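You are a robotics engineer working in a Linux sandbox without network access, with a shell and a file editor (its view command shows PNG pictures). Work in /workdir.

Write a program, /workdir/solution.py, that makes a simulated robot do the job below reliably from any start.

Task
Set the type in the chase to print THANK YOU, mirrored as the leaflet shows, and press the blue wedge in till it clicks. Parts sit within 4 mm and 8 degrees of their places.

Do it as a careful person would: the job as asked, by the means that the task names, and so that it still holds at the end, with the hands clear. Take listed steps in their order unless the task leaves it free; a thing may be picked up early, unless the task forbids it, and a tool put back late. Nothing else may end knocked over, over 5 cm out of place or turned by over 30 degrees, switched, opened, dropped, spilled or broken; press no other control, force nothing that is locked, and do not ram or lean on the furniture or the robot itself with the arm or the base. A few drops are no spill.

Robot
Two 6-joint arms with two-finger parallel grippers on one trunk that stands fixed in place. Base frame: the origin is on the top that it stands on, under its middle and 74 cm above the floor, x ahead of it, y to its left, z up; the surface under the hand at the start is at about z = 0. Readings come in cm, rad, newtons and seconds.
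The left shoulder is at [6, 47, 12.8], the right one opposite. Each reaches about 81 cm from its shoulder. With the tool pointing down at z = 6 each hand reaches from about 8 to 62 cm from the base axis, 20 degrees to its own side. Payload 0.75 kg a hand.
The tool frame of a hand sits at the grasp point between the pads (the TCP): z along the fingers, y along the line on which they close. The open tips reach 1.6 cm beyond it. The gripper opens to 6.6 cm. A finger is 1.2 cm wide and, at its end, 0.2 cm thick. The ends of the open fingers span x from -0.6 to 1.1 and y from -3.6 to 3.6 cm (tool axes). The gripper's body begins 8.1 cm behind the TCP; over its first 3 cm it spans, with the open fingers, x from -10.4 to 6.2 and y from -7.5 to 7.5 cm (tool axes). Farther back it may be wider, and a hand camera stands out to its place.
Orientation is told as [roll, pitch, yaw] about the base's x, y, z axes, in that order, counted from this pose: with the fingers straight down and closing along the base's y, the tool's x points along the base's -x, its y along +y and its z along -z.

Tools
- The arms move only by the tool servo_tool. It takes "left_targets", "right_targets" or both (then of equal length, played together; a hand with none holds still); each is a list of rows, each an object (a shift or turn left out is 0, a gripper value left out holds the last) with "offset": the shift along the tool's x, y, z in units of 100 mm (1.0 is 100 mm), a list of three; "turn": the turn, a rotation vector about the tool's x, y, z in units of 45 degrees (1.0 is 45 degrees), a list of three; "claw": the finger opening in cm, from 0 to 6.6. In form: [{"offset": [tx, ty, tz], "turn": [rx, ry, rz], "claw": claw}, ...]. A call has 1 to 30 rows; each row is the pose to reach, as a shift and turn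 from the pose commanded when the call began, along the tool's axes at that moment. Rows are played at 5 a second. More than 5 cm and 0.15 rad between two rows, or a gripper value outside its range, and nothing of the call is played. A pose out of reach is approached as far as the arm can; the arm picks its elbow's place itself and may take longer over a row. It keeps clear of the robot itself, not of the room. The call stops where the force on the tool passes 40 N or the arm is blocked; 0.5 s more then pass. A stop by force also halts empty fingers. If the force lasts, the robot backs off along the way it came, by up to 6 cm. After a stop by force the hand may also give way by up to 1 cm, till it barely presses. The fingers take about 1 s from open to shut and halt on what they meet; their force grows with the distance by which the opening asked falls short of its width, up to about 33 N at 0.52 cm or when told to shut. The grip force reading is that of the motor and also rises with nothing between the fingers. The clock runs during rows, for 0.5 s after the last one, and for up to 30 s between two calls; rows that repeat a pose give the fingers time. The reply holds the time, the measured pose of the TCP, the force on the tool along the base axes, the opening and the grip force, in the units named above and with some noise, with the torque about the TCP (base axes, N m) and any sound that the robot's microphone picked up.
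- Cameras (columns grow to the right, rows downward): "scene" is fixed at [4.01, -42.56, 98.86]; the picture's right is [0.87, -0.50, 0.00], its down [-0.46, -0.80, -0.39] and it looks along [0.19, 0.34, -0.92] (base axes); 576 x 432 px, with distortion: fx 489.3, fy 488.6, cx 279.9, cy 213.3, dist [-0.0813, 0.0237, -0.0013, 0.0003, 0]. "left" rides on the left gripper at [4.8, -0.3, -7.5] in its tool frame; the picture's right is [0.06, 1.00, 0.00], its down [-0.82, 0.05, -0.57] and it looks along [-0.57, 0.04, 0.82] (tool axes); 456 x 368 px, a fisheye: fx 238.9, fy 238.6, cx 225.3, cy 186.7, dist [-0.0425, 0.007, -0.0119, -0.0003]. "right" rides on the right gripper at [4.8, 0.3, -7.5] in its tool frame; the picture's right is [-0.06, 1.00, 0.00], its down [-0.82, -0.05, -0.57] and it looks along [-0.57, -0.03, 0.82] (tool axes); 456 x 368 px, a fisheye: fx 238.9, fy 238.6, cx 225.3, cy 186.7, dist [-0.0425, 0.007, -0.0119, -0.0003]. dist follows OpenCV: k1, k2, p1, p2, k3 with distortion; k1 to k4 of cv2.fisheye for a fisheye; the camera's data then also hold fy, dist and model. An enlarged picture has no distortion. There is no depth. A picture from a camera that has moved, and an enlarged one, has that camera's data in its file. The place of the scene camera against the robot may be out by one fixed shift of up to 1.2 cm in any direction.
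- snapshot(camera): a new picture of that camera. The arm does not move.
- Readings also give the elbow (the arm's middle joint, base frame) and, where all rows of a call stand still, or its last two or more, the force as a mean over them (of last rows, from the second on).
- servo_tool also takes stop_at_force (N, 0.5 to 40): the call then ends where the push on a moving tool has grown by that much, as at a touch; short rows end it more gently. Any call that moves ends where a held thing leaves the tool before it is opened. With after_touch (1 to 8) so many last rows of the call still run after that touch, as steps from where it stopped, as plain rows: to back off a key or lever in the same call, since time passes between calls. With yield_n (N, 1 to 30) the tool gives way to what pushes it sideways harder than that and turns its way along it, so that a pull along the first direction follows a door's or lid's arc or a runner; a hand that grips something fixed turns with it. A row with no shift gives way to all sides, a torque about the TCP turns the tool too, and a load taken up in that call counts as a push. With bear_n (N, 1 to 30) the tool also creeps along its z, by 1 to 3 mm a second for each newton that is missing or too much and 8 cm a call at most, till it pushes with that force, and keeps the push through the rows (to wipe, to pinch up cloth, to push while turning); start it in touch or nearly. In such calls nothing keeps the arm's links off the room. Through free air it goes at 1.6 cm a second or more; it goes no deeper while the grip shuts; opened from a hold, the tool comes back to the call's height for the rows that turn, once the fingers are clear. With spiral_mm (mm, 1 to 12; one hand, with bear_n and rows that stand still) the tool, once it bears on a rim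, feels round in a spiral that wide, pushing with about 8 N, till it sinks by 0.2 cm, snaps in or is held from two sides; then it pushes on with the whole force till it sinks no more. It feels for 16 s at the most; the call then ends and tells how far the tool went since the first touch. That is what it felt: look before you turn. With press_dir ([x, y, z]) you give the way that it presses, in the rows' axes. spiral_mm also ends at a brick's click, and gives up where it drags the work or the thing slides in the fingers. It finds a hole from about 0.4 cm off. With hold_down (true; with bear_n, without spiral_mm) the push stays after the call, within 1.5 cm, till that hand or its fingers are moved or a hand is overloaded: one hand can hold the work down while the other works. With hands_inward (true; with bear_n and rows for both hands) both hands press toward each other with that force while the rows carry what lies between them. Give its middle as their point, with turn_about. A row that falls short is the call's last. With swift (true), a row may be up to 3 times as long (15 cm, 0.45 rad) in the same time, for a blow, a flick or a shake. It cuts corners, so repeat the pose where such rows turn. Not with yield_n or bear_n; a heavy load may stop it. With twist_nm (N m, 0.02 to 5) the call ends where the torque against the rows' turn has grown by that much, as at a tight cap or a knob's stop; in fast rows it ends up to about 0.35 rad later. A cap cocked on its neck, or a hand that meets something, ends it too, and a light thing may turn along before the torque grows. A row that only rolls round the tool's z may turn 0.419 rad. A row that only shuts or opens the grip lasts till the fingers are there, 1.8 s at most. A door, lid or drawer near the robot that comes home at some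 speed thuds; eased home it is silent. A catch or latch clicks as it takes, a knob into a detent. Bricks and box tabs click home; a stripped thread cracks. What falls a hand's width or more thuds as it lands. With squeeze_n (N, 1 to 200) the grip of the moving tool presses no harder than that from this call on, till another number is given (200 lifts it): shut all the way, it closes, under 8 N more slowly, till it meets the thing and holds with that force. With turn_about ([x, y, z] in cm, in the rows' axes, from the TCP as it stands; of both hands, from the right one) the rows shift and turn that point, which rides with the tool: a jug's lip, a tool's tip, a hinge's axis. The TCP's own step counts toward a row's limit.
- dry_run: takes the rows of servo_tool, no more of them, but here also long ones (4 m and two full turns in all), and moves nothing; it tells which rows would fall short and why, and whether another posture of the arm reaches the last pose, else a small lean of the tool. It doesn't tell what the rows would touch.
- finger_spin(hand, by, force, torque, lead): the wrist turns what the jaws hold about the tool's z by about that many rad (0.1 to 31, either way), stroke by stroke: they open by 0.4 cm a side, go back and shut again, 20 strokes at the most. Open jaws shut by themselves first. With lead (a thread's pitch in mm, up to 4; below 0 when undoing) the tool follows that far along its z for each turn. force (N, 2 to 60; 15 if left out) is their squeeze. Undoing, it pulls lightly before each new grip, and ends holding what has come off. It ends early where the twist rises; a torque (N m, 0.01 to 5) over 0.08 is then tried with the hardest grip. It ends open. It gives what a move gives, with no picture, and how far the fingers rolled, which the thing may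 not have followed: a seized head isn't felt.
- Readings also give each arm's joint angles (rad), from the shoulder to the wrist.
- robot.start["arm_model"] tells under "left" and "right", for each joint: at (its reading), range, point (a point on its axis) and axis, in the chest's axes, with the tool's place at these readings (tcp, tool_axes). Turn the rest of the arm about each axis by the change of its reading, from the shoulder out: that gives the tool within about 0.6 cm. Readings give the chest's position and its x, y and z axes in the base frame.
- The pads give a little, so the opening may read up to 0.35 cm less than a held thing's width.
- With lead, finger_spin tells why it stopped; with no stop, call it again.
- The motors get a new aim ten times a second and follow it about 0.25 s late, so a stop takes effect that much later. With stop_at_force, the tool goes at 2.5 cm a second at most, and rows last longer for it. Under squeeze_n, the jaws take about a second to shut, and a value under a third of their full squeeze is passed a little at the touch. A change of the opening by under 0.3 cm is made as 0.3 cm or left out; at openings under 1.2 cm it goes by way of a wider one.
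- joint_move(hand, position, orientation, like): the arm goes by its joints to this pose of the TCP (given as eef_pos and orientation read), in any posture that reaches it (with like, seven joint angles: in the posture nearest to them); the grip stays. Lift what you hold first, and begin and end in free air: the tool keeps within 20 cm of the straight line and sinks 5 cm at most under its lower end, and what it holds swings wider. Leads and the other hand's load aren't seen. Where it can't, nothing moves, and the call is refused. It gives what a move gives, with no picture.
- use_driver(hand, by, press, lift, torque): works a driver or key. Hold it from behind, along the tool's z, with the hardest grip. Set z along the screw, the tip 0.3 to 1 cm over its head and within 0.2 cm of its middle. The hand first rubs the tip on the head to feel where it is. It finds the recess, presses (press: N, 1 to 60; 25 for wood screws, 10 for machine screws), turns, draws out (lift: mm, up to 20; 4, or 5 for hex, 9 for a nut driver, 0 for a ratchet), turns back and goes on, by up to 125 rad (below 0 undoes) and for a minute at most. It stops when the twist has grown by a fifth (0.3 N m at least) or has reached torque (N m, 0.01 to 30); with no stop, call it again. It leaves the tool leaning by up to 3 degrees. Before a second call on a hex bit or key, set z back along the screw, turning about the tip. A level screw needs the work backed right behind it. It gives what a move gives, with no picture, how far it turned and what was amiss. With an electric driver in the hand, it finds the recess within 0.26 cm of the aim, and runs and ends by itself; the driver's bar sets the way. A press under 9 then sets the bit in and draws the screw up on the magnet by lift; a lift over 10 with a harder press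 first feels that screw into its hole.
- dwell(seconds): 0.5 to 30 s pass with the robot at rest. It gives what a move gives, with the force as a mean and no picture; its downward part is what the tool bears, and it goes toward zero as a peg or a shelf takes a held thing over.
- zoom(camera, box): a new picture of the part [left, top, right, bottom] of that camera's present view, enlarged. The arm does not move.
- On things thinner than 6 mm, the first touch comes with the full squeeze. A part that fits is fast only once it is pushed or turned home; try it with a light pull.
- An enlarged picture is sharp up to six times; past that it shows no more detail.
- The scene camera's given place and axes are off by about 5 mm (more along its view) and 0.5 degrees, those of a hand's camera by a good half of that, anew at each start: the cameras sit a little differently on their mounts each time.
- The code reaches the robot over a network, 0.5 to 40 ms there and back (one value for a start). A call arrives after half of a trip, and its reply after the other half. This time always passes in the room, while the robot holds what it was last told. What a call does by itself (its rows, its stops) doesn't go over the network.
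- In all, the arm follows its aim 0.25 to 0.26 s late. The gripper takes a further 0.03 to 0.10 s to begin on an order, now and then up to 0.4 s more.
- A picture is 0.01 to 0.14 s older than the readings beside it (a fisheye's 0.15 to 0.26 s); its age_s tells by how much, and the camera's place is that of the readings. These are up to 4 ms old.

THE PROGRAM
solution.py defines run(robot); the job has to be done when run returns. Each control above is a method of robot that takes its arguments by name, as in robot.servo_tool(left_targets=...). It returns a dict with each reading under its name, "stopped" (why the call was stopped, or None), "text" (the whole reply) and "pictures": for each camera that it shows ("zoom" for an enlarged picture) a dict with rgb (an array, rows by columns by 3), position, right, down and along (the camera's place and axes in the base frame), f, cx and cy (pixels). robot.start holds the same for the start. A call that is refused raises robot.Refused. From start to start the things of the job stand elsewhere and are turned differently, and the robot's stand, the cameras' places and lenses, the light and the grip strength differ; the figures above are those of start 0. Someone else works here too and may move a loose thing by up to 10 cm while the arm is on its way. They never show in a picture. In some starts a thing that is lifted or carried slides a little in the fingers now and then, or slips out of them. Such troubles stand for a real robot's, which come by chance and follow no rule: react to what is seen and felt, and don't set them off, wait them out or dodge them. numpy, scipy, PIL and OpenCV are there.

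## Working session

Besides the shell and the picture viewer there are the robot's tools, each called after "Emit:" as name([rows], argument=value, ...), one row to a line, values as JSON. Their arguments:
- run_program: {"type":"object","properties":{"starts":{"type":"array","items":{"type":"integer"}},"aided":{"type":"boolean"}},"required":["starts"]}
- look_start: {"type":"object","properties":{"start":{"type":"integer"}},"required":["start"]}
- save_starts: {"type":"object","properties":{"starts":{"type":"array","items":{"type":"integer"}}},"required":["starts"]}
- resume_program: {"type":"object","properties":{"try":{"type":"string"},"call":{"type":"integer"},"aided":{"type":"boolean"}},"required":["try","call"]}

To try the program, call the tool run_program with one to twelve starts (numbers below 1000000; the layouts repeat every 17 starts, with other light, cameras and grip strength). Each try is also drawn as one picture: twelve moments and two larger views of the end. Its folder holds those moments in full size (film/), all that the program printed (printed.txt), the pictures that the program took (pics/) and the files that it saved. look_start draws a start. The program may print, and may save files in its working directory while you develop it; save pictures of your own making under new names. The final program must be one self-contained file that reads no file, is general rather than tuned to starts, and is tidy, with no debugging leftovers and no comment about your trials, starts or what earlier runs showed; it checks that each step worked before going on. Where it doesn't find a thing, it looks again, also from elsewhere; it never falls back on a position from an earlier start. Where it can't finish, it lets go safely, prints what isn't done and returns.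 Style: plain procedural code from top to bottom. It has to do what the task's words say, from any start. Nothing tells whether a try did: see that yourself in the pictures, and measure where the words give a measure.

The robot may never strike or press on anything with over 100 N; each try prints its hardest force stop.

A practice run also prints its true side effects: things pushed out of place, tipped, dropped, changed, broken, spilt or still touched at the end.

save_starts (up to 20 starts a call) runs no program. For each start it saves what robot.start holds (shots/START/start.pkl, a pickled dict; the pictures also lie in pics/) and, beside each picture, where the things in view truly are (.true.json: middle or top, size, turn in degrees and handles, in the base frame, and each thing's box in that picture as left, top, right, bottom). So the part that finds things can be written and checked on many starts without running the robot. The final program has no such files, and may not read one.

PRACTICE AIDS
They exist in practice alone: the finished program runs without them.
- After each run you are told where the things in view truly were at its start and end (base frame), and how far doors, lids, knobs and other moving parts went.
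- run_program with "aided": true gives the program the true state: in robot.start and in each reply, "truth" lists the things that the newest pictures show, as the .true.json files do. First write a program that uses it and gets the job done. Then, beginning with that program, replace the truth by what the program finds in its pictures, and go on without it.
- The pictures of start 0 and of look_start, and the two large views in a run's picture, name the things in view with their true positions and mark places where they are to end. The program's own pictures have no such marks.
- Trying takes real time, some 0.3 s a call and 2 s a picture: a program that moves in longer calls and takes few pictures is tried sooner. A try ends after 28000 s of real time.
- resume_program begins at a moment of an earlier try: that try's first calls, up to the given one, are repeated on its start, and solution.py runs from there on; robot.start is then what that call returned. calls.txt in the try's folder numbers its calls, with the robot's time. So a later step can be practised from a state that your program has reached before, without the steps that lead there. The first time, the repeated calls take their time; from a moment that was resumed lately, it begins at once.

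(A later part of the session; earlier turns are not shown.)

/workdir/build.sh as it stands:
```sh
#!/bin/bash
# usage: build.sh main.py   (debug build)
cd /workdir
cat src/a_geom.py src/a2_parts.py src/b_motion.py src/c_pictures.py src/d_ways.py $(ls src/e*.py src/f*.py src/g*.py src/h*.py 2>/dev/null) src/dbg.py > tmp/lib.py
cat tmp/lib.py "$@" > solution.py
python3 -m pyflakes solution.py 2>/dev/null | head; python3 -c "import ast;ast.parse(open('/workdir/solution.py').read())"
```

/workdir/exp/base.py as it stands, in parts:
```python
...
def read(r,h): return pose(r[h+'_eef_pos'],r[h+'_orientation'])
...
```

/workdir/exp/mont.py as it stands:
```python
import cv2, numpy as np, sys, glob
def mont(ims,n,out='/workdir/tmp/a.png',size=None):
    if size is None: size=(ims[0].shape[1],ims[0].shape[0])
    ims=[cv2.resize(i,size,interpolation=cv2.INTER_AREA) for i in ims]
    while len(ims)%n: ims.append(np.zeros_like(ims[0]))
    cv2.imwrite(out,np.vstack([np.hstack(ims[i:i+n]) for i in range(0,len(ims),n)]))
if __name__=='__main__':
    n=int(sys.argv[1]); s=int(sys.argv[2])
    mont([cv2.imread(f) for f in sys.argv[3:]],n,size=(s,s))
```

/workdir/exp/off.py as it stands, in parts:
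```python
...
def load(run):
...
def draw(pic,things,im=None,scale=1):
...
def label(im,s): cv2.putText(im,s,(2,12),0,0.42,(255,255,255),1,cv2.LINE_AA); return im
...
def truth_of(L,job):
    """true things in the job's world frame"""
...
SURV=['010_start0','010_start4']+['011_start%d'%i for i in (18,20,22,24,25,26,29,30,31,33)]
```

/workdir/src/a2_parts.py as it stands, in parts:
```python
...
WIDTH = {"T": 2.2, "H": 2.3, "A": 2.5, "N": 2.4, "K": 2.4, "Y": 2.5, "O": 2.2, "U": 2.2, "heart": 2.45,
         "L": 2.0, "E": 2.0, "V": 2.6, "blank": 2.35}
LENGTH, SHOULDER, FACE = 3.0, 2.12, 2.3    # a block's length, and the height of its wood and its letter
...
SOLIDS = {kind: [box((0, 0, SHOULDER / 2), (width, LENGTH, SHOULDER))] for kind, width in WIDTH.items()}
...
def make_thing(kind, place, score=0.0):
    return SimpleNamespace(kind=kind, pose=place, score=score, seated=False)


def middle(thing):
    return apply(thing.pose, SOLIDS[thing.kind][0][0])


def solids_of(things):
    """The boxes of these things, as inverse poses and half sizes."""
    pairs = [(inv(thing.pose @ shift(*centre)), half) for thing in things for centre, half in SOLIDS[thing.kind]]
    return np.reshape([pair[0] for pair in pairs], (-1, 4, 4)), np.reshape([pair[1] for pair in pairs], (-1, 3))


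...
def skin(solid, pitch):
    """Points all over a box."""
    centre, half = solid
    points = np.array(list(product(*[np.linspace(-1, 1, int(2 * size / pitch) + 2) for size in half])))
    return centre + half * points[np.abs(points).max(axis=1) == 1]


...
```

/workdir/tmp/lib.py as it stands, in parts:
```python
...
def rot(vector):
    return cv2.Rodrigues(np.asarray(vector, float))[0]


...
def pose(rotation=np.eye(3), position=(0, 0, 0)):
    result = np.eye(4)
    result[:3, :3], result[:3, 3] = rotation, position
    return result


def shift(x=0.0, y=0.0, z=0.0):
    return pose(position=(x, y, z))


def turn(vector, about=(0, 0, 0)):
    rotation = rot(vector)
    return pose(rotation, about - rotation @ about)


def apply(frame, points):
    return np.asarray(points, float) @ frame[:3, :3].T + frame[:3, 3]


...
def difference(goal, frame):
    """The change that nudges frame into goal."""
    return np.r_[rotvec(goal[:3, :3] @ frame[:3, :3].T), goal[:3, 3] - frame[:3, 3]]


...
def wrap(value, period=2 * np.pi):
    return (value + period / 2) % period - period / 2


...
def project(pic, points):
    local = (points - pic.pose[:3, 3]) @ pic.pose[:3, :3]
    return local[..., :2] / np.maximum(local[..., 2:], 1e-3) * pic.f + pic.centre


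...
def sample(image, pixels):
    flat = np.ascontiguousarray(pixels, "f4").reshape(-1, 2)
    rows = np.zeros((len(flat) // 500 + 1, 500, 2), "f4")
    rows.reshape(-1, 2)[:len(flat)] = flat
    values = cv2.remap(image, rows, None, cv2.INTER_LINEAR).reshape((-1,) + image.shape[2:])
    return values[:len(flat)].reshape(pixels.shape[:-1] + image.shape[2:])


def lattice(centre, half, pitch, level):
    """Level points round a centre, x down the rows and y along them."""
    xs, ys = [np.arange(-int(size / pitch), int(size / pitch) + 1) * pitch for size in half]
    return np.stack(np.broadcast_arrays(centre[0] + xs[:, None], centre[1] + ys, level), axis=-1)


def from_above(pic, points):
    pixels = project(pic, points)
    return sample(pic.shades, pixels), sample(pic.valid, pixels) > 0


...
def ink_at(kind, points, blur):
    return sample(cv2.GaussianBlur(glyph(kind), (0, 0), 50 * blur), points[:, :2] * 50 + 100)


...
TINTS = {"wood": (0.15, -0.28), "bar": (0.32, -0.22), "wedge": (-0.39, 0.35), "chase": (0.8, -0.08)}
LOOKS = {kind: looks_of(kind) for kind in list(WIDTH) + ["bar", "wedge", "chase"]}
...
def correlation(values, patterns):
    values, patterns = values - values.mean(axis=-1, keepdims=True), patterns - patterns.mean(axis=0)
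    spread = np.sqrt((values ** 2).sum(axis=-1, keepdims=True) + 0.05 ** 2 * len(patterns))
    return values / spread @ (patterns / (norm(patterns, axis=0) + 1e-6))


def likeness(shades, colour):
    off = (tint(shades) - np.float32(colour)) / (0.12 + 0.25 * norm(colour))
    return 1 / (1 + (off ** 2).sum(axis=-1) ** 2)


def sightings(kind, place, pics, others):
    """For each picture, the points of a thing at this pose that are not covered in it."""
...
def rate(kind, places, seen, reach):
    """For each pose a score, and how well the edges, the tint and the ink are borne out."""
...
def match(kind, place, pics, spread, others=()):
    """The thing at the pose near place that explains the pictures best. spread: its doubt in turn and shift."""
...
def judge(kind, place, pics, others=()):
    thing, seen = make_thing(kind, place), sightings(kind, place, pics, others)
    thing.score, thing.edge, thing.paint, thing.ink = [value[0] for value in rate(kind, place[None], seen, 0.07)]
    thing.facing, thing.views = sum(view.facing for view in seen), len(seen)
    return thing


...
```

Emit:
resume_program(try="012_start0", call=87, aided=true)

```text
start 0: the program ran to its end; ended at 216 s after 43 calls; force stops 0; side effects: none; picture: runs/015_start0/film.png
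truly, at the start (base frame, cm): letter t type block middle [29.5, 12.3, 2.0], turned 176.0 degrees; letter h type block middle [30.7, -48.4, 2.0], turned -157.0 degrees; letter a type block middle [42.0, -49.3, 2.0], turned -153.0 degrees; letter n type block middle [34.2, 6.2, 2.0], turned -92.0 degrees; letter k type block middle [17.6, -10.9, 1.7], turned -68.0 degrees; heart type block middle [49.3, -43.0, 1.2], turned 112.0 degrees; letter y type block middle [17.7, 9.9, 1.7], turned -90.0 degrees; letter o type block middle [27.9, 6.1, 2.0], turned 138.0 degrees; letter u type block middle [41.8, 5.9, 2.0], turned -4.0 degrees; heart type block middle [19.2, -21.7, 2.0], turned 90.0 degrees; walnut spacing bar middle [36.9, -36.5, 1.6], turned -107.0 degrees; blue locking wedge middle [42.3, -38.0, 2.4], turned -92.0 degrees; steel chase middle [29.3, -18.0, 1.6], turned -90.0 degrees; type project board middle [32.5, -18.0, 0.4], turned -90.0 degrees; letter l type block middle [29.2, -31.5, 2.0], turned -176.0 degrees; type setting leaflet middle [60.6, -19.2, 13.3], turned -93.0 degrees
truly, at the end (base frame, cm): letter t type block middle [29.5, 12.3, 2.0], turned 176.0 degrees; letter h type block middle [30.7, -48.4, 2.0], turned -157.0 degrees; letter a type block middle [42.0, -49.3, 2.0], turned -153.0 degrees; letter n type block middle [34.2, 6.2, 2.0], turned -92.0 degrees; letter k type block middle [17.6, -10.9, 1.7], turned -68.0 degrees; heart type block middle [49.3, -43.0, 1.2], turned 112.0 degrees; letter y type block middle [17.8, 9.9, 1.7], turned -90.0 degrees; letter o type block middle [27.9, 6.1, 2.0], turned 138.0 degrees; letter u type block middle [41.8, 5.9, 2.0], turned -4.0 degrees; heart type block middle [19.2, -21.7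, 2.0], turned 90.0 degrees; walnut spacing bar middle [30.1, -17.9, 1.9], turned -90.0 degrees; blue locking wedge middle [26.2, -18.0, 2.7], turned -90.0 degrees; steel chase middle [29.4, -18.0, 1.6], turned -90.0 degrees; type project board middle [32.5, -18.0, 0.4], turned -90.0 degrees; letter l type block middle [29.2, -31.5, 2.0], turned -176.0 degrees; letter v type block middle [23.0, -4.5, 2.0], turned -86.0 degrees
real time 51 cpu 3
```

```bash
cd /workdir; cut -c1-320 runs/015_start0/log.txt; export OMP_NUM_THREADS=1 OPENBLAS_NUM_THREADS=1; python3 - <<'E'
exec(open('/workdir/exp/off.py').read())
L,job,pics=load('015_start0')
ims=[]
for p in pics:
    h=p.info['held']
    ims.append(label(draw(p,[make_thing(h[0],p.pose@inv(p.info['lens'])@h[1])] if h else []),str(p.index)))
mont(ims,5,size=(300,300))
E
```

```text
[158|c5|p0] at grasp [-0.03  0.06  0.27 -0.07 -0.03  0.01] [1.3 1.2 5.8]
[160|c6|p0] closed 1.47 32.5 [-0.11 -0.03  0.55 -0.04 -0.01  0.04] [1.1 1.2 6.4]
[161|c7|p0] lifted 1.47
[161|c7|p2] in hand 0.66 0.77 0.0 change [ 0.25  0.52 -0.3   0.06  0.02 -0.07]
[161|c7|p2]     est bar [ 37.3  -36.03   5.55] yaw -106.9 lean 0.6 | true [ 37.3 -36.    5.5] -107.0 0 [4.7, 6.3] err [ 0.   -0.03  0.05]
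[167|c9|p4] in hand 0.65 0.77 0.0 change [ 0.23  0.02  0.16  0.13 -0.   -0.07]
[167|c9|p4]     est bar [ 30.38 -17.16   4.59] yaw -89.9 lean 4.9 | true [ 30.4 -17.1   4.4] -90.0 5 [3.0, 5.7] err [-0.02 -0.06  0.19]
[172|c10|p4] led True goal [0.05 0.   0.1 ] now [ 0.09 -0.01  0.21] [ 0.17  0.04 -0.13] F [-1.7 -3.2  8.6] [[32.5, -18.0, 0.4]]
[176|c12|p5]     est bar [ 30.46 -17.7    2.21] yaw -90.0 lean 0.8 | true [ 30.5 -17.5   1.9] -90.0 0 [1.1, 2.7] err [-0.04 -0.2   0.31]
[176|c12|p5] in chase [ 0.28 -0.05  0.31]
[186|c16|p5] at grasp [ 0.29  0.26 -0.01 -0.04 -0.08 -0.12] [ 2.2 -0.5  5.5]
[188|c17|p5] closed 4.29 33.7 [ 0.05  0.31 -0.14 -0.02 -0.13 -0.05] [-0.6  0.4  6.7]
[190|c18|p5] lifted 4.29
[190|c18|p7] in hand 1.18 0.68 0.0 change [-0.14 -0.57  0.05 -0.03  0.03 -0.01]
[190|c18|p7]     est wedge [ 42.76 -37.35   6.36] yaw -92.1 lean 0.5 | true [ 42.9 -37.3   6.4] -92.0 0 [4.8, 8.0] err [-0.14 -0.05 -0.04]
[196|c20|p9] in hand 1.26 0.72 0.0 change [-0.27  1.23 -0.14  0.02 -0.01  0.02]
[196|c20|p9]     est wedge [ 26.66 -17.14   5.18] yaw -89.9 lean 5.4 | true [ 26.7 -17.2   5.1] -90.0 5 [3.0, 7.2] err [-0.04  0.06  0.08]
[201|c21|p9] led True goal [ 0.05 -3.8   0.1 ] now [-0.02 -3.85  0.24] [0.02 0.51 0.07] F [2.1 0.8 8.7] [[32.5, -18.0, 0.4]]
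[201|c21|p9] CHECKPOINT b call 121
[203|c22|p9] led True goal [ 0.  -3.8 -0.1] now [-0.09 -3.84  0.26] [0.17 0.22 0.  ] F [ -7.4 -11.6   6.2] [[32.5, -18.0, 0.4]]
[205|c23|p9] led True goal [ 0.  -3.8 -0.3] now [-0.11 -3.83  0.21] [ 0.15  0.45 -0.04] F [-1.5  0.  19.4] [[32.5, -18.0, 0.4]]
[206|c24|p9]   reply: ['heard: snap']
[206|c24|p9] led True goal [ 0.  -3.8 -0.5] now [-0.05 -3.86  0.12] [0.02 0.51 0.02] F [-4.8 -2.1 23.7] [[32.5, -18.0, 0.4]]
[209|c25|p9] led True goal [ 0.  -3.8 -0.8] now [-0.08 -3.85  0.1 ] [0.13 0.74 0.03] F [-4.4 -1.9 29.2] [[32.5, -18.0, 0.4]]
[211|c26|p9] led True goal [ 0.  -3.8 -1.1] now [-0.08 -3.81  0.08] [0.56 0.52 0.03] F [-4.6 -7.  32.8] [[32.5, -18.0, 0.4]]
[213|c27|p9] led True goal [ 0.  -3.8  0. ] now [-0.05 -3.82  0.1 ] [ 0.06 -0.07 -0.01] F [ -7.6 -11.   -1.1] [[32.5, -18.0, 0.4]]
[216|c29|p10]     est wedge [ 26.68 -17.38   2.9 ] yaw -90.1 lean 2.3 | true [ 26.7 -17.5   2.7] -90.0 0 [1.1, 4.3] err [-0.02  0.12  0.2 ]
[216|c29|p10] in chase [-0.04 -3.77  0.2 ]
```

View /workdir/tmp/a.png

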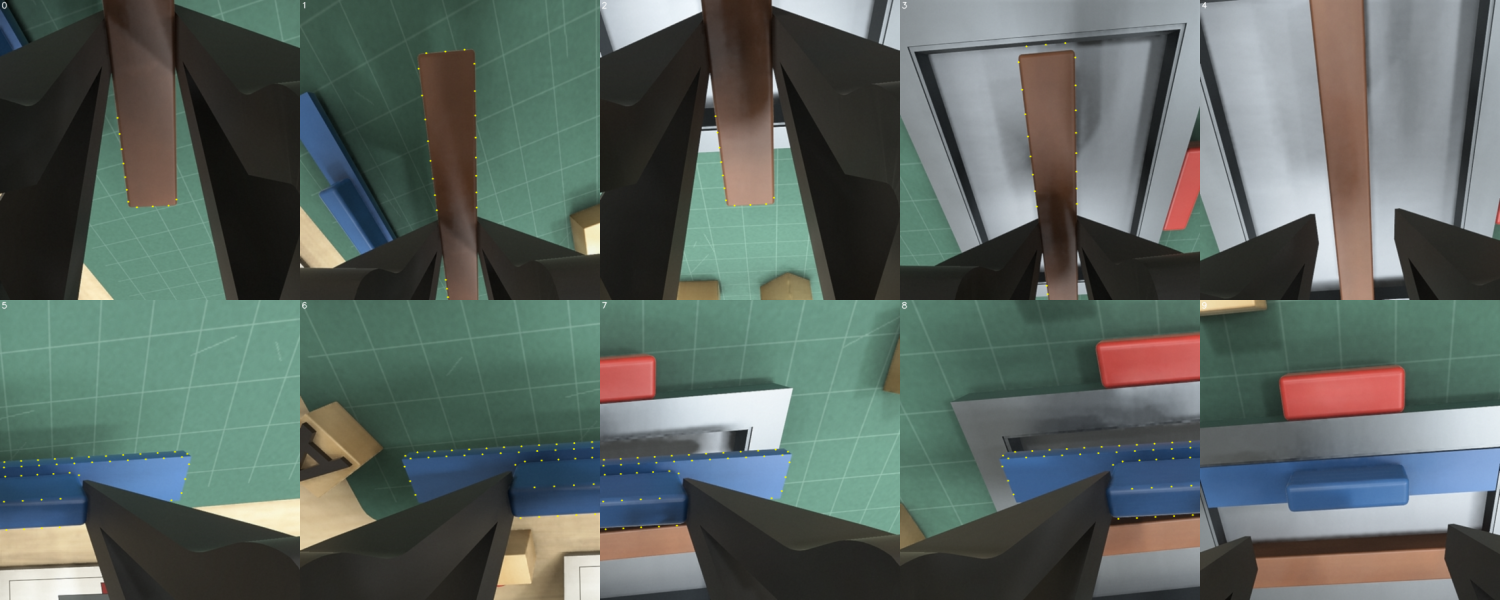

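```bash
cd /workdir; export OMP_NUM_THREADS=1 OPENBLAS_NUM_THREADS=1; cat > src/e2_find.py <<'E'


# ---------------------------------------------------------------- finding things

PITCH = 0.15                               # of the views from above
KINDS = [kind for kind in WIDTH if kind != "blank"]
PATCH = lattice((0, 0), (1.15, 1.45), 0.14, 0)
STENCILS = np.stack([ink_at(kind, PATCH.reshape(-1, 3), 0.11) for kind in KINDS], axis=1)


def mosaic(pics, points, measure):
    """A measure of the pictures at these level points, the steep views counting most."""
    total, count = 0, 0.02
    for pic in pics:
        shades, valid = from_above(pic, points)
        if valid.any():
            sight = pic.pose[:3, 3] - points
            weight = np.clip(sight[..., 2] / norm(sight, axis=2) - 0.7, 0, 1) * cv2.erode(valid.astype("u1"), np.ones((3, 3)))
            total, count = total + weight * measure(shades, valid), count + weight
    return np.broadcast_to(total / count, points.shape[:2]).astype("f4")


def blockiness(shades, valid):
    """High where bare wood has edges that run both ways."""
    def spread(image):
        return cv2.GaussianBlur(image.astype("f4"), (0, 0), 1 / PITCH)

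    gx, gy = [cv2.Sobel(shades, -1, *order) / 4 for order in ((1, 0), (0, 1))]
    inside = cv2.erode(valid.astype("u1"), np.ones((5, 5)))
    scale = inside / ((gx ** 2 + gy ** 2).sum(axis=2) + 0.12 ** 2)
    xx, xy, yy = [spread(scale * (a * b).sum(axis=2)) for a, b in ((gx, gx), (gx, gy), (gy, gy))]
    weaker = (xx + yy) / 2 - np.hypot((xx - yy) / 2, xy)
    return weaker * np.minimum(1, 2.5 * spread(inside * likeness(shades, TINTS["wood"])) / (spread(inside) + 0.05))


def peaks(image, least, apart):
    """The image's highest points, as rows and columns, each standing apart from those before it."""
    image, found = image.copy(), []
    while image.max() > least and len(found) < 30:
        row, column = np.unravel_index(image.argmax(), image.shape)
        found.append((row, column))
        cv2.circle(image, (int(column), int(row)), int(apart / PITCH), 0, -1)
    return found


def ground(job, points):
    """The height of the table, the mat or the chase under these points."""
    frames, halves = solids_of([job.mat] + [thing for thing in job.things if thing.kind == "chase"])
    local = points @ frames[:, :3, :3].transpose(0, 2, 1) + frames[:, None, :3, 3]
    over = (np.abs(local[..., :2]) < halves[:, None, :2] - 0.15).all(axis=2)
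    return (over * (points[:, 2] - local[..., 2] + halves[:, None, 2])).max(axis=0)


def at_rest(job, kind, place):
    """The pose raised or lowered till the thing touches what is under it."""
    points = apply(place, SKINS[kind])
    return shift(z=(ground(job, points) - points[:, 2]).max()) @ place


SKINS = {kind: np.vstack([skin(solid, 0.5) for solid in SOLIDS[kind]]) for kind in LOOKS}


def levelled(kind, place):
    """The pose turned about the thing's middle till its uppermost face is level."""
    axis = np.abs(place[2, :3]).argmax()
    up = place[:3, axis] * np.sign(place[2, axis])
    return turn(np.cross(up, Z) / np.sinc(np.arccos(min(1, up[2])) / np.pi), middle(make_thing(kind, place))) @ place


def refine(job, thing, pics, others):
    """Match a thing again, taking it to lie flat on its ground where it nearly does."""
    flat = at_rest(job, thing.kind, levelled(thing.kind, thing.pose))
    loose = match(thing.kind, thing.pose, pics, [0.05] * 3 + [0.1] * 3, others)
    if np.abs(loose.pose[2, :3]).max() > np.cos(0.2):
        firm = match(thing.kind, flat, pics, [1e-4, 1e-4, 0.05, 0.2, 0.2, 0.02], others)
        if firm.score > loose.score - 0.07:
            return firm
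    return loose


def views_of(pics, point, count):
    """The pictures that show a point best, from different sides."""
    ring = point + 1.5 * np.array([X, -X, Y, -Y])
    pics = [pic for pic in pics if sample(pic.valid, project(pic, np.vstack([point, ring]))).sum() >= 4]
    sights = [(pic.pose[:3, 3] - point) / norm(pic.pose[:3, 3] - point) for pic in pics]
    merits = np.array([pic.f * sight[2] / norm(pic.pose[:3, 3] - point) for pic, sight in zip(pics, sights)])
    chosen = []
    for _ in range(min(count, len(pics))):
        chosen.append(merits.argmax())
        merits = merits * np.minimum(1, norm(sights - sights[chosen[-1]], axis=1) / 0.6 + 0.2)
        merits[chosen] = -1
    return [pics[i] for i in chosen]


def attitudes():
    """The ways in which a block can lie with its letter in sight."""
    steps = np.arange(24) * np.pi / 12
    result = [rot(Z * yaw) for yaw in steps]
    result += [rot(rot(Z * side) @ X * 0.42) @ rot(Z * yaw) for side in steps[::6] for yaw in steps]
    return result + [rot(Z * yaw) @ rot(X * np.pi / 2) @ rot(Z * roll) for yaw in steps for roll in steps[::6]]


ATTITUDES = attitudes()


def letters_near(job, spot, pic):
    """Blocks that one picture suggests near a point, the likeliest first."""
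    eye = pic.pose[:3, 3]
    plane = lattice((0, 0), (2.75, 3.05), 0.14, 0)
    found = []
    for rotation in ATTITUDES:
        hub = spot + 1.1 * rotation[:, 2]
        facing = rotation[:, 2] @ (eye - hub) / norm(eye - hub)
        if facing < (0.25 if rotation[2, 2] < 0.5 else 0.55):
            continue
        shades, valid = from_above(pic, hub + plane @ rotation.T)
        windows = np.lib.stride_tricks.sliding_window_view(shades[..., 1] * valid + 4 * ~valid, PATCH.shape[:2])
        fits = -correlation(windows.reshape(-1, len(STENCILS)).astype("f4"), STENCILS)
        window, kind = np.unravel_index(fits.argmax(), fits.shape)
        offset = (np.array(np.unravel_index(window, windows.shape[:2])) - np.array(windows.shape[:2]) // 2) * 0.14
        found.append((fits.max(), KINDS[kind], pose(rotation, hub + rotation[:, :2] @ offset)))
    things = []
    for score, kind, face in sorted(found, key=lambda item: -item[0])[:6]:
        sight = face[:3, 3] - eye
        place = face @ shift(z=-(SHOULDER + FACE) / 2)
        place = shift(*sight * (at_rest(job, kind, place)[2, 3] - place[2, 3]) / sight[2]) @ place
        things.append(make_thing(kind, place, score))
    return things


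def best_of(kind, places, pics, reach, others):
    """The pose among these that fits the pictures best, the poses differing in their place only."""
    seen = sightings(kind, places[len(places) // 2], pics, others)
    scores = rate(kind, places, seen, reach)[0]
    return make_thing(kind, places[scores.argmax()], scores.max())


def shifted(place, reach, pitch):
    places = np.tile(place, ((2 * int(reach / pitch) + 1) ** 2, 1, 1))
    places[:, :3, 3] += lattice((0, 0), (reach, reach), pitch, 0).reshape(-1, 3)
    return places


def alike(one, other, distance, angle):
    change = difference(one.pose @ shift(z=1), other.pose @ shift(z=1))
    return one.kind == other.kind and norm(change[3:]) < distance and norm(change[:3]) < angle


def pick_best(job, guesses, pics, others, count, spread):
    """Match the likeliest of these guesses and return the one that fits best."""
    chosen = []
    for guess in sorted(guesses, key=lambda thing: -thing.score):
        if len(chosen) < count and not any(alike(guess, other, 0.6, 0.55) for other in chosen):
            chosen.append(guess)
    fitted = [match(guess.kind, guess.pose, pics, spread, others) for guess in chosen]
    return refine(job, max(fitted, key=lambda thing: thing.score), pics, others) if fitted else None


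def convincing(thing):
    if thing is None or thing.views == 0:
        return False
    if thing.kind in KINDS:
        return thing.edge > 0.48 and thing.paint > 0.45 and thing.ink > 0.55 and thing.facing > 0.3
    return thing.edge > 0.52 and thing.paint > 0.55


def block_near(job, spot, pics, others):
    """The block near a point: with its letter if that shows, else as a blank. None if there is none."""
    spot = np.r_[spot[:2], ground(job, spot[None])[0] + 1.15]
    pics = views_of(pics, spot, 5)
    guesses = [thing for pic in pics[:4] for thing in letters_near(job, spot, pic) if thing.score > 0.45]
    for thing in guesses:
        thing.score += 0.5 * judge(thing.kind, thing.pose, pics, others).score
    thing = pick_best(job, guesses, pics[:4], others, 4, [0.12] * 3 + [0.2] * 3)
    if convincing(thing) or not pics:
        return thing
    guesses = []
    for yaw, roll in product(np.arange(24) * np.pi / 12, (0, np.pi / 2)):
        place = pose(rot(Z * yaw) @ rot(X * np.pi / 2) @ rot(Z * roll), spot) @ shift(z=-1.15)
        guesses.append(best_of("blank", shifted(at_rest(job, "blank", place), 1.25, 0.4), pics[:3], 0.2, others))
    thing = pick_best(job, guesses, pics[:4], others, 3, [0.12] * 3 + [0.25] * 3)
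    return thing if convincing(thing) else None


def stick_near(job, kind, spot, yaw, pics, others):
    """The bar or the wedge, lying about there and that way, or None."""
    spot = np.r_[spot[:2], 1.6]
    pics = views_of(pics, spot, 4)
    guesses = []
    for roll, turned in product((0,) if kind == "bar" else (0, 1.1, 1.57, -1.1, -1.57), (-0.07, 0, 0.07)):
        place = pose(rot(Z * (yaw + turned)) @ rot(X * roll), spot) @ shift(z=-0.8)
        guesses.append(best_of(kind, shifted(at_rest(job, kind, place), 1.25, 0.3), pics, 0.2, others))
    thing = pick_best(job, guesses, pics, others, 3, [0.06] * 3 + [0.25] * 3)
    return thing if convincing(thing) else None


def stick_spots(kind, pics, points):
    """Places and directions of long patches of the bar's or the wedge's colour."""
    colour = mosaic(pics, points, lambda shades, valid: likeness(shades, TINTS[kind]) ** 2)
    yaws = np.arange(24) * np.pi / 24
    offsets = lattice((0, 0), (7, 7), PITCH, 0)
    fits = []
    for yaw in yaws:
        along, across = np.abs(offsets @ rot(Z * yaw)).transpose(2, 0, 1)[:2]
        core, halo = (along < 5.7) & (across < 0.7), (along < 7) & (across < 2.4)
        fits.append(cv2.filter2D(colour, -1, 1.5 * core / core.sum() - halo / halo.sum()))
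    fits = np.array(fits)
    return [(points[peak], yaws[fits[:, peak[0], peak[1]].argmax()]) for peak in peaks(fits.max(axis=0), 0.12, 5)[:3]]
E
cat >> exp/off.py <<'E'
def load_survey(run):
    L,job,pics=load(run)
    pics=[p for p in pics[1:]]
    if run[:3] in ('010','011'):
        for p in pics: p.shades[...,::2]+=np.float32([0.11,0.015])
    return L,job,pics
E
./build.sh exp/t_phys2.py; cat > exp/f1.py <<'E'
exec(open('/workdir/exp/off.py').read())
ims=[]
for run in SURV:
    L,job,pics=load_survey(run)
    T=truth_of(L,job)
    t0=time.time()
    points=lattice(job.mat.pose[:2,3],(26,44),PITCH,2.3)
    b=cv2.GaussianBlur(mosaic(pics,points,blockiness),(0,0),0.9/PITCH)
    pk=peaks(b,0.05,2.4)
    out=[];used=set()
    for t in T:
        if t.kind in WIDTH:
            i=min(range(len(pk)),key=lambda i:norm(points[pk[i]][:2]-t.c[:2])); used.add(i)
            out.append('%s%d %.1f/%.0f'%(t.kind[0],t.tilt,norm(points[pk[i]][:2]-t.c[:2]),100*b[pk[i]]))
    print(run,'%.1fs'%(time.time()-t0),' '.join(out)); print('    other',[(int(100*b[p]),*np.round(points[p][:2]-job.mat.pose[:2,3]).astype(int).tolist()) for i,p in enumerate(pk) if i not in used][:12])
    for k in ('bar','wedge'):
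        t=[t for t in T if t.kind==k][0]
        print('   ',k,[('%.1f'%norm(s[:2]-t.c[:2]),int(wrap(np.degrees(y)-t.yaw,180))) for s,y in stick_spots(k,pics,lattice(job.mat.pose[:2,3],(26,44),PITCH,1.8))],end='')
    print()
E
python3 exp/f1.py
```

```text
010_start0 1.6s T0 0.2/22 H0 0.7/26 A0 0.3/25 N0 1.1/19 K21 0.2/26 h90 9.1/19 Y30 0.3/26 O0 0.2/24 U0 1.5/28 h0 0.5/23 L0 0.5/20 E0 0.1/25 V0 0.2/21
    other [(28, 23, -1), (26, 22, -14), (25, 23, 12), (25, 7, 24), (25, 23, 1), (24, 23, -3), (24, 3, 24), (24, 24, 14), (24, 9, 26), (21, 25, 0), (21, 22, -16), (20, 5, 23)]
    bar [('0.1', 2), ('4.9', 2), ('5.1', 2)]    wedge [('0.2', 2), ('5.2', 2), ('4.8', 2)]
010_start4 1.6s T0 0.4/19 H0 0.9/23 A0 0.5/25 N0 0.1/21 K0 0.3/25 h90 1.5/18 Y25 0.4/21 O0 0.2/24 U21 0.6/23 h0 1.0/26 E0 0.1/25 L0 0.3/20 V0 0.5/20
    other [(30, 23, 1), (30, 22, -14), (28, 22, -16), (26, 23, -2), (25, 22, -11), (20, 24, -13), (20, 5, 25), (19, 22, 3), (19, -16, -35), (19, 24, -15), (18, 22, -4), (18, 20, -12)]
    bar [('0.2', 3), ('4.8', 3), ('5.1', 3)]    wedge [('0.4', 1), ('4.9', 8), ('5.0', -6)]
011_start18 1.6s T22 0.3/22 H0 0.6/25 A90 1.0/16 N0 0.5/22 K0 0.3/23 h0 0.3/25 Y0 1.0/19 O0 0.7/27 U0 1.1/18 h0 0.1/21 L0 0.3/19 V0 0.5/19 E0 0.3/26
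    other [(27, 22, -14), (26, 5, 26), (23, 21, -16), (19, -13, -29), (18, 22, -12), (18, 5, 22), (17, -14, 19), (17, -14, 5), (17, 21, -1), (17, -14, 22), (17, 2, -34), (16, -13, -33)]
    bar [('0.2', 0), ('4.8', 0), ('5.1', 0)]    wedge [('1.1', 0), ('5.3', 0), ('4.9', 0)]
011_start20 1.5s T0 1.1/22 H90 1.4/17 A26 0.4/19 N0 0.6/21 K0 0.2/24 h24 0.7/24 Y17 1.0/23 O0 0.7/23 U0 1.3/21 h0 1.1/25 L0 0.3/19 V0 0.4/20 E0 0.1/25
    other [(26, 22, 6), (25, 21, -7), (25, 6, 25), (23, -15, -13), (21, -14, -8), (21, 21, 4), (21, 20, -9), (20, 22, 18), (20, 22, 9), (19, -16, 28), (19, 8, 26), (18, -14, -3)]
    bar [('0.1', -2), ('4.9', -2), ('5.1', -2)]    wedge [('1.1', 0), ('4.9', 0), ('5.3', 0)]
011_start22 1.5s T0 0.7/20 H90 1.1/15 A0 0.8/24 N90 1.5/14 K0 0.2/23 h0 0.2/22 Y0 0.3/23 O0 0.1/22 U0 0.4/20 h0 0.1/21 V0 0.5/21 E0 0.1/24 L0 0.3/19
    other [(19, 22, -10), (19, 22, 18), (18, 22, 15), (18, 22, 2), (18, -13, -5), (17, 11, -28), (17, 22, -12), (17, 8, -32), (16, 6, -33), (16, 22, 4), (16, 22, -8), (16, -6, 32)]
    bar [('0.1', -2), ('4.9', -2), ('5.1', -2)]    wedge [('0.9', 3), ('5.1', 3), ('5.0', 3)]
011_start24 1.5s T18 0.4/21 H0 0.7/22 A0 0.5/26 N90 9.3/22 K0 0.3/25 h0 0.3/22 Y0 0.9/25 O0 0.4/24 U0 0.5/20 h0 0.4/23 V0 0.5/22 L0 0.3/19 E0 0.1/25
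    other [(25, 21, -15), (23, 20, -18), (21, 5, 31), (20, 3, -32), (19, 22, -2), (18, 6, 27), (18, 2, 32), (18, -14, 32), (18, 21, -4), (18, 7, 32), (18, -3, 32), (17, -2, -31)]
    bar [('0.1', -2), ('4.9', -2), ('5.1', -2)]    wedge [('1.0', -1), ('4.9', -1), ('5.3', -1)]
011_start25 1.6s T0 0.3/20 H0 0.6/26 A19 0.0/25 N0 0.4/20 K0 0.3/23 h0 0.1/22 Y0 0.5/21 O0 0.2/24 U90 1.8/16 h0 0.7/27 V0 0.4/20 L0 0.2/20 E0 0.1/25
    other [(28, 22, 2), (27, 22, -1), (25, 22, -14), (22, 23, -12), (21, 6, 24), (20, 9, 25), (20, 10, 27), (19, 22, 4), (18, 5, 27), (17, 21, 14), (17, 6, 29), (16, 22, -3)]
    bar [('0.1', -2), ('5.0', -2), ('4.9', -2)]    wedge [('1.0', -4), ('5.3', -4), ('4.9', -4)]
011_start26 1.7s T0 1.5/19 H0 0.3/26 A22 0.4/25 N0 0.9/19 K0 0.3/24 h22 0.4/22 Y0 1.0/21 O0 0.3/25 U0 0.4/21 h0 0.2/20 L0 0.3/20 V0 0.1/20 E0 0.1/24
    other [(25, 9, 26), (23, 22, -11), (23, 6, 24), (21, 22, 1), (21, 22, -13), (19, 9, -32), (19, 22, 3), (19, -11, 32), (19, 22, 14), (19, 23, -8), (18, 8, 24), (17, -4, 32)]
    bar [('0.0', -2), ('5.0', -2), ('5.0', -2)]    wedge [('1.0', 0), ('4.9', 0), ('5.3', 0)]
011_start29 1.7s T90 1.7/18 H15 1.2/19 A20 0.5/25 N18 0.5/22 K0 0.3/26 h90 1.1/16 Y0 0.8/24 O0 0.1/28 U0 0.5/19 h0 0.9/27 L0 0.2/20 V0 0.5/21 E0 0.3/24
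    other [(23, 1, -34), (21, -1, -33), (20, -6, -33), (18, 22, -15), (18, 6, 30), (18, 5, 26), (17, 17, -24), (17, 7, 25), (17, 5, 21), (17, 22, -2), (16, -15, 21), (16, 22, 9)]
    bar [('0.3', -2), ('4.7', -2), ('5.2', -2)]    wedge [('0.2', 2), ('4.8', 2), ('5.2', 2)]
011_start30 1.5s T0 1.2/24 H0 0.4/24 A0 0.4/25 N20 0.8/22 K16 0.4/26 h90 1.1/19 Y0 0.3/21 O0 0.9/29 U0 0.6/21 h90 1.9/18 V0 0.2/21 E0 0.1/26 L0 0.2/20
    other [(27, 22, -16), (24, 21, -19), (23, 24, -3), (22, 22, -5), (21, 24, -18), (21, 26, -16), (20, -15, 22), (20, 3, 29), (20, 26, -3), (19, 5, 25), (19, 24, -5), (19, 22, 9)]
    bar [('0.2', 1), ('5.2', 1), ('4.7', 1)]    wedge [('1.0', -2), ('5.3', -2), ('5.0', 5)]
011_start31 1.5s T0 1.0/26 H90 0.1/19 A0 0.5/24 N0 0.2/22 K0 0.2/23 h0 0.3/24 Y0 0.5/22 O0 0.2/24 U0 0.5/16 h18 0.1/22 E0 0.1/26 V0 0.4/21 L0 0.3/20
    other [(27, 21, 1), (25, 21, -11), (24, 7, 24), (24, 21, 4), (23, 21, -9), (23, -14, -7), (20, 9, 23), (19, 7, 27), (18, 10, 28), (17, 22, 6), (17, 6, 22), (17, 20, -13)]
    bar [('0.1', -2), ('4.9', -2), ('5.1', -2)]    wedge [('1.0', -1), ('5.1', -1), ('5.1', -1)]
011_start33 1.5s T0 0.8/21 H0 0.1/22 A0 0.7/22 N90 1.5/16 K20 0.3/26 h0 0.3/26 Y0 0.5/21 O0 0.2/24 U0 1.1/22 h0 1.1/26 L0 0.3/20 V0 0.1/21 E0 0.3/25
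    other [(27, 21, -15), (22, 21, -17), (22, 10, 22), (22, 22, -2), (20, -14, -20), (20, 22, 1), (19, 10, 24), (19, 21, -12), (18, -1, 32), (18, 6, 23), (17, 21, -4), (17, 3, -32)]
    bar [('0.1', -1), ('5.1', -1), ('4.9', -1)]    wedge [('1.0', -3), ('4.8', -3), ('5.3', -3)]
```

```bash
cd /workdir; export OMP_NUM_THREADS=1 OPENBLAS_NUM_THREADS=1; cat > exp/f2.py <<'E'
exec(open('/workdir/exp/off.py').read())
def mk(eps,sat,sig=1.0):
    def blockiness(shades, valid):
        def spread(image):
            return cv2.GaussianBlur(image.astype("f4"), (0, 0), sig / PITCH)
        gx, gy = [cv2.Sobel(shades, -1, *order) / 4 for order in ((1, 0), (0, 1))]
        inside = cv2.erode(valid.astype("u1"), np.ones((5, 5)))
        scale = inside / ((gx ** 2 + gy ** 2).mean(axis=2) + eps ** 2)
        xx, xy, yy = [spread(scale * (a * b).mean(axis=2)) for a, b in ((gx, gx), (gx, gy), (gy, gy))]
        weaker = (xx + yy) / 2 - np.hypot((xx - yy) / 2, xy)
        return weaker * np.minimum(1, sat * spread(inside * likeness(shades, TINTS["wood"])) / (spread(inside) + 0.05))
    return blockiness
data=[load_survey(r) for r in SURV]
for eps,sat in ((0.12,2.5),(0.2,2.5),(0.3,2.5),(0.2,1)):
    ranks=[];ims=[];worst=[];dist=[]
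    for L,job,pics in data:
        T=[t for t in truth_of(L,job) if t.kind in WIDTH]
        points=lattice(job.mat.pose[:2,3],(26,44),PITCH,2.3)
        b=cv2.GaussianBlur(mosaic(pics,points,mk(eps,sat))*(points[...,0]<job.mat.pose[0,3]+18.5),(0,0),0.9/PITCH)
        pk=peaks(b,0.005,2.4)
        idx=[min(range(len(pk)),key=lambda i:norm(points[pk[i]][:2]-t.c[:2])) for t in T]
        ranks.append(max(idx)+1); worst.append(int(1000*b[pk[max(idx)]])); dist.append(round(float(max(norm(points[pk[i]][:2]-t.c[:2]) for i,t in zip(idx,T))),1))
        ims.append(np.clip(b/b.max()*255,0,255).astype('u1'))
    print(eps,sat,ranks,worst,dist)
    if (eps,sat)==(0.2,2.5): mont([cv2.cvtColor(i,cv2.COLOR_GRAY2BGR) for i in ims],3,size=(440,260))
E
python3 exp/f2.py
```

```text
0.12 2.5 [26, 22, 22, 26, 28, 30, 21, 19, 23, 23, 23, 26] [123, 126, 122, 122, 98, 114, 121, 145, 123, 129, 123, 117] [1.9, 1.4, 1.6, 1.4, 1.3, 7.0, 1.7, 1.4, 1.6, 1.9, 1.1, 1.4]
0.2 2.5 [29, 23, 28, 23, 28, 17, 24, 20, 30, 30, 27, 14] [84, 97, 81, 103, 73, 116, 89, 105, 83, 82, 80, 119] [1.8, 8.3, 1.7, 7.9, 9.1, 9.0, 1.7, 1.1, 1.5, 1.9, 1.1, 7.9]
0.3 2.5 [23, 22, 15, 24, 21, 19, 24, 24, 26, 30, 24, 22] [81, 82, 86, 79, 61, 87, 65, 75, 63, 59, 67, 78] [9.2, 8.3, 9.4, 7.9, 9.1, 8.9, 1.7, 1.0, 16.0, 10.9, 11.6, 7.7]
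0.2 1 [21, 16, 17, 23, 15, 20, 20, 26, 28, 18, 19, 17] [60, 59, 57, 59, 54, 57, 55, 53, 48, 61, 60, 59] [1.3, 1.2, 1.2, 1.2, 1.3, 1.1, 1.1, 1.2, 1.1, 1.1, 0.9, 1.3]
```

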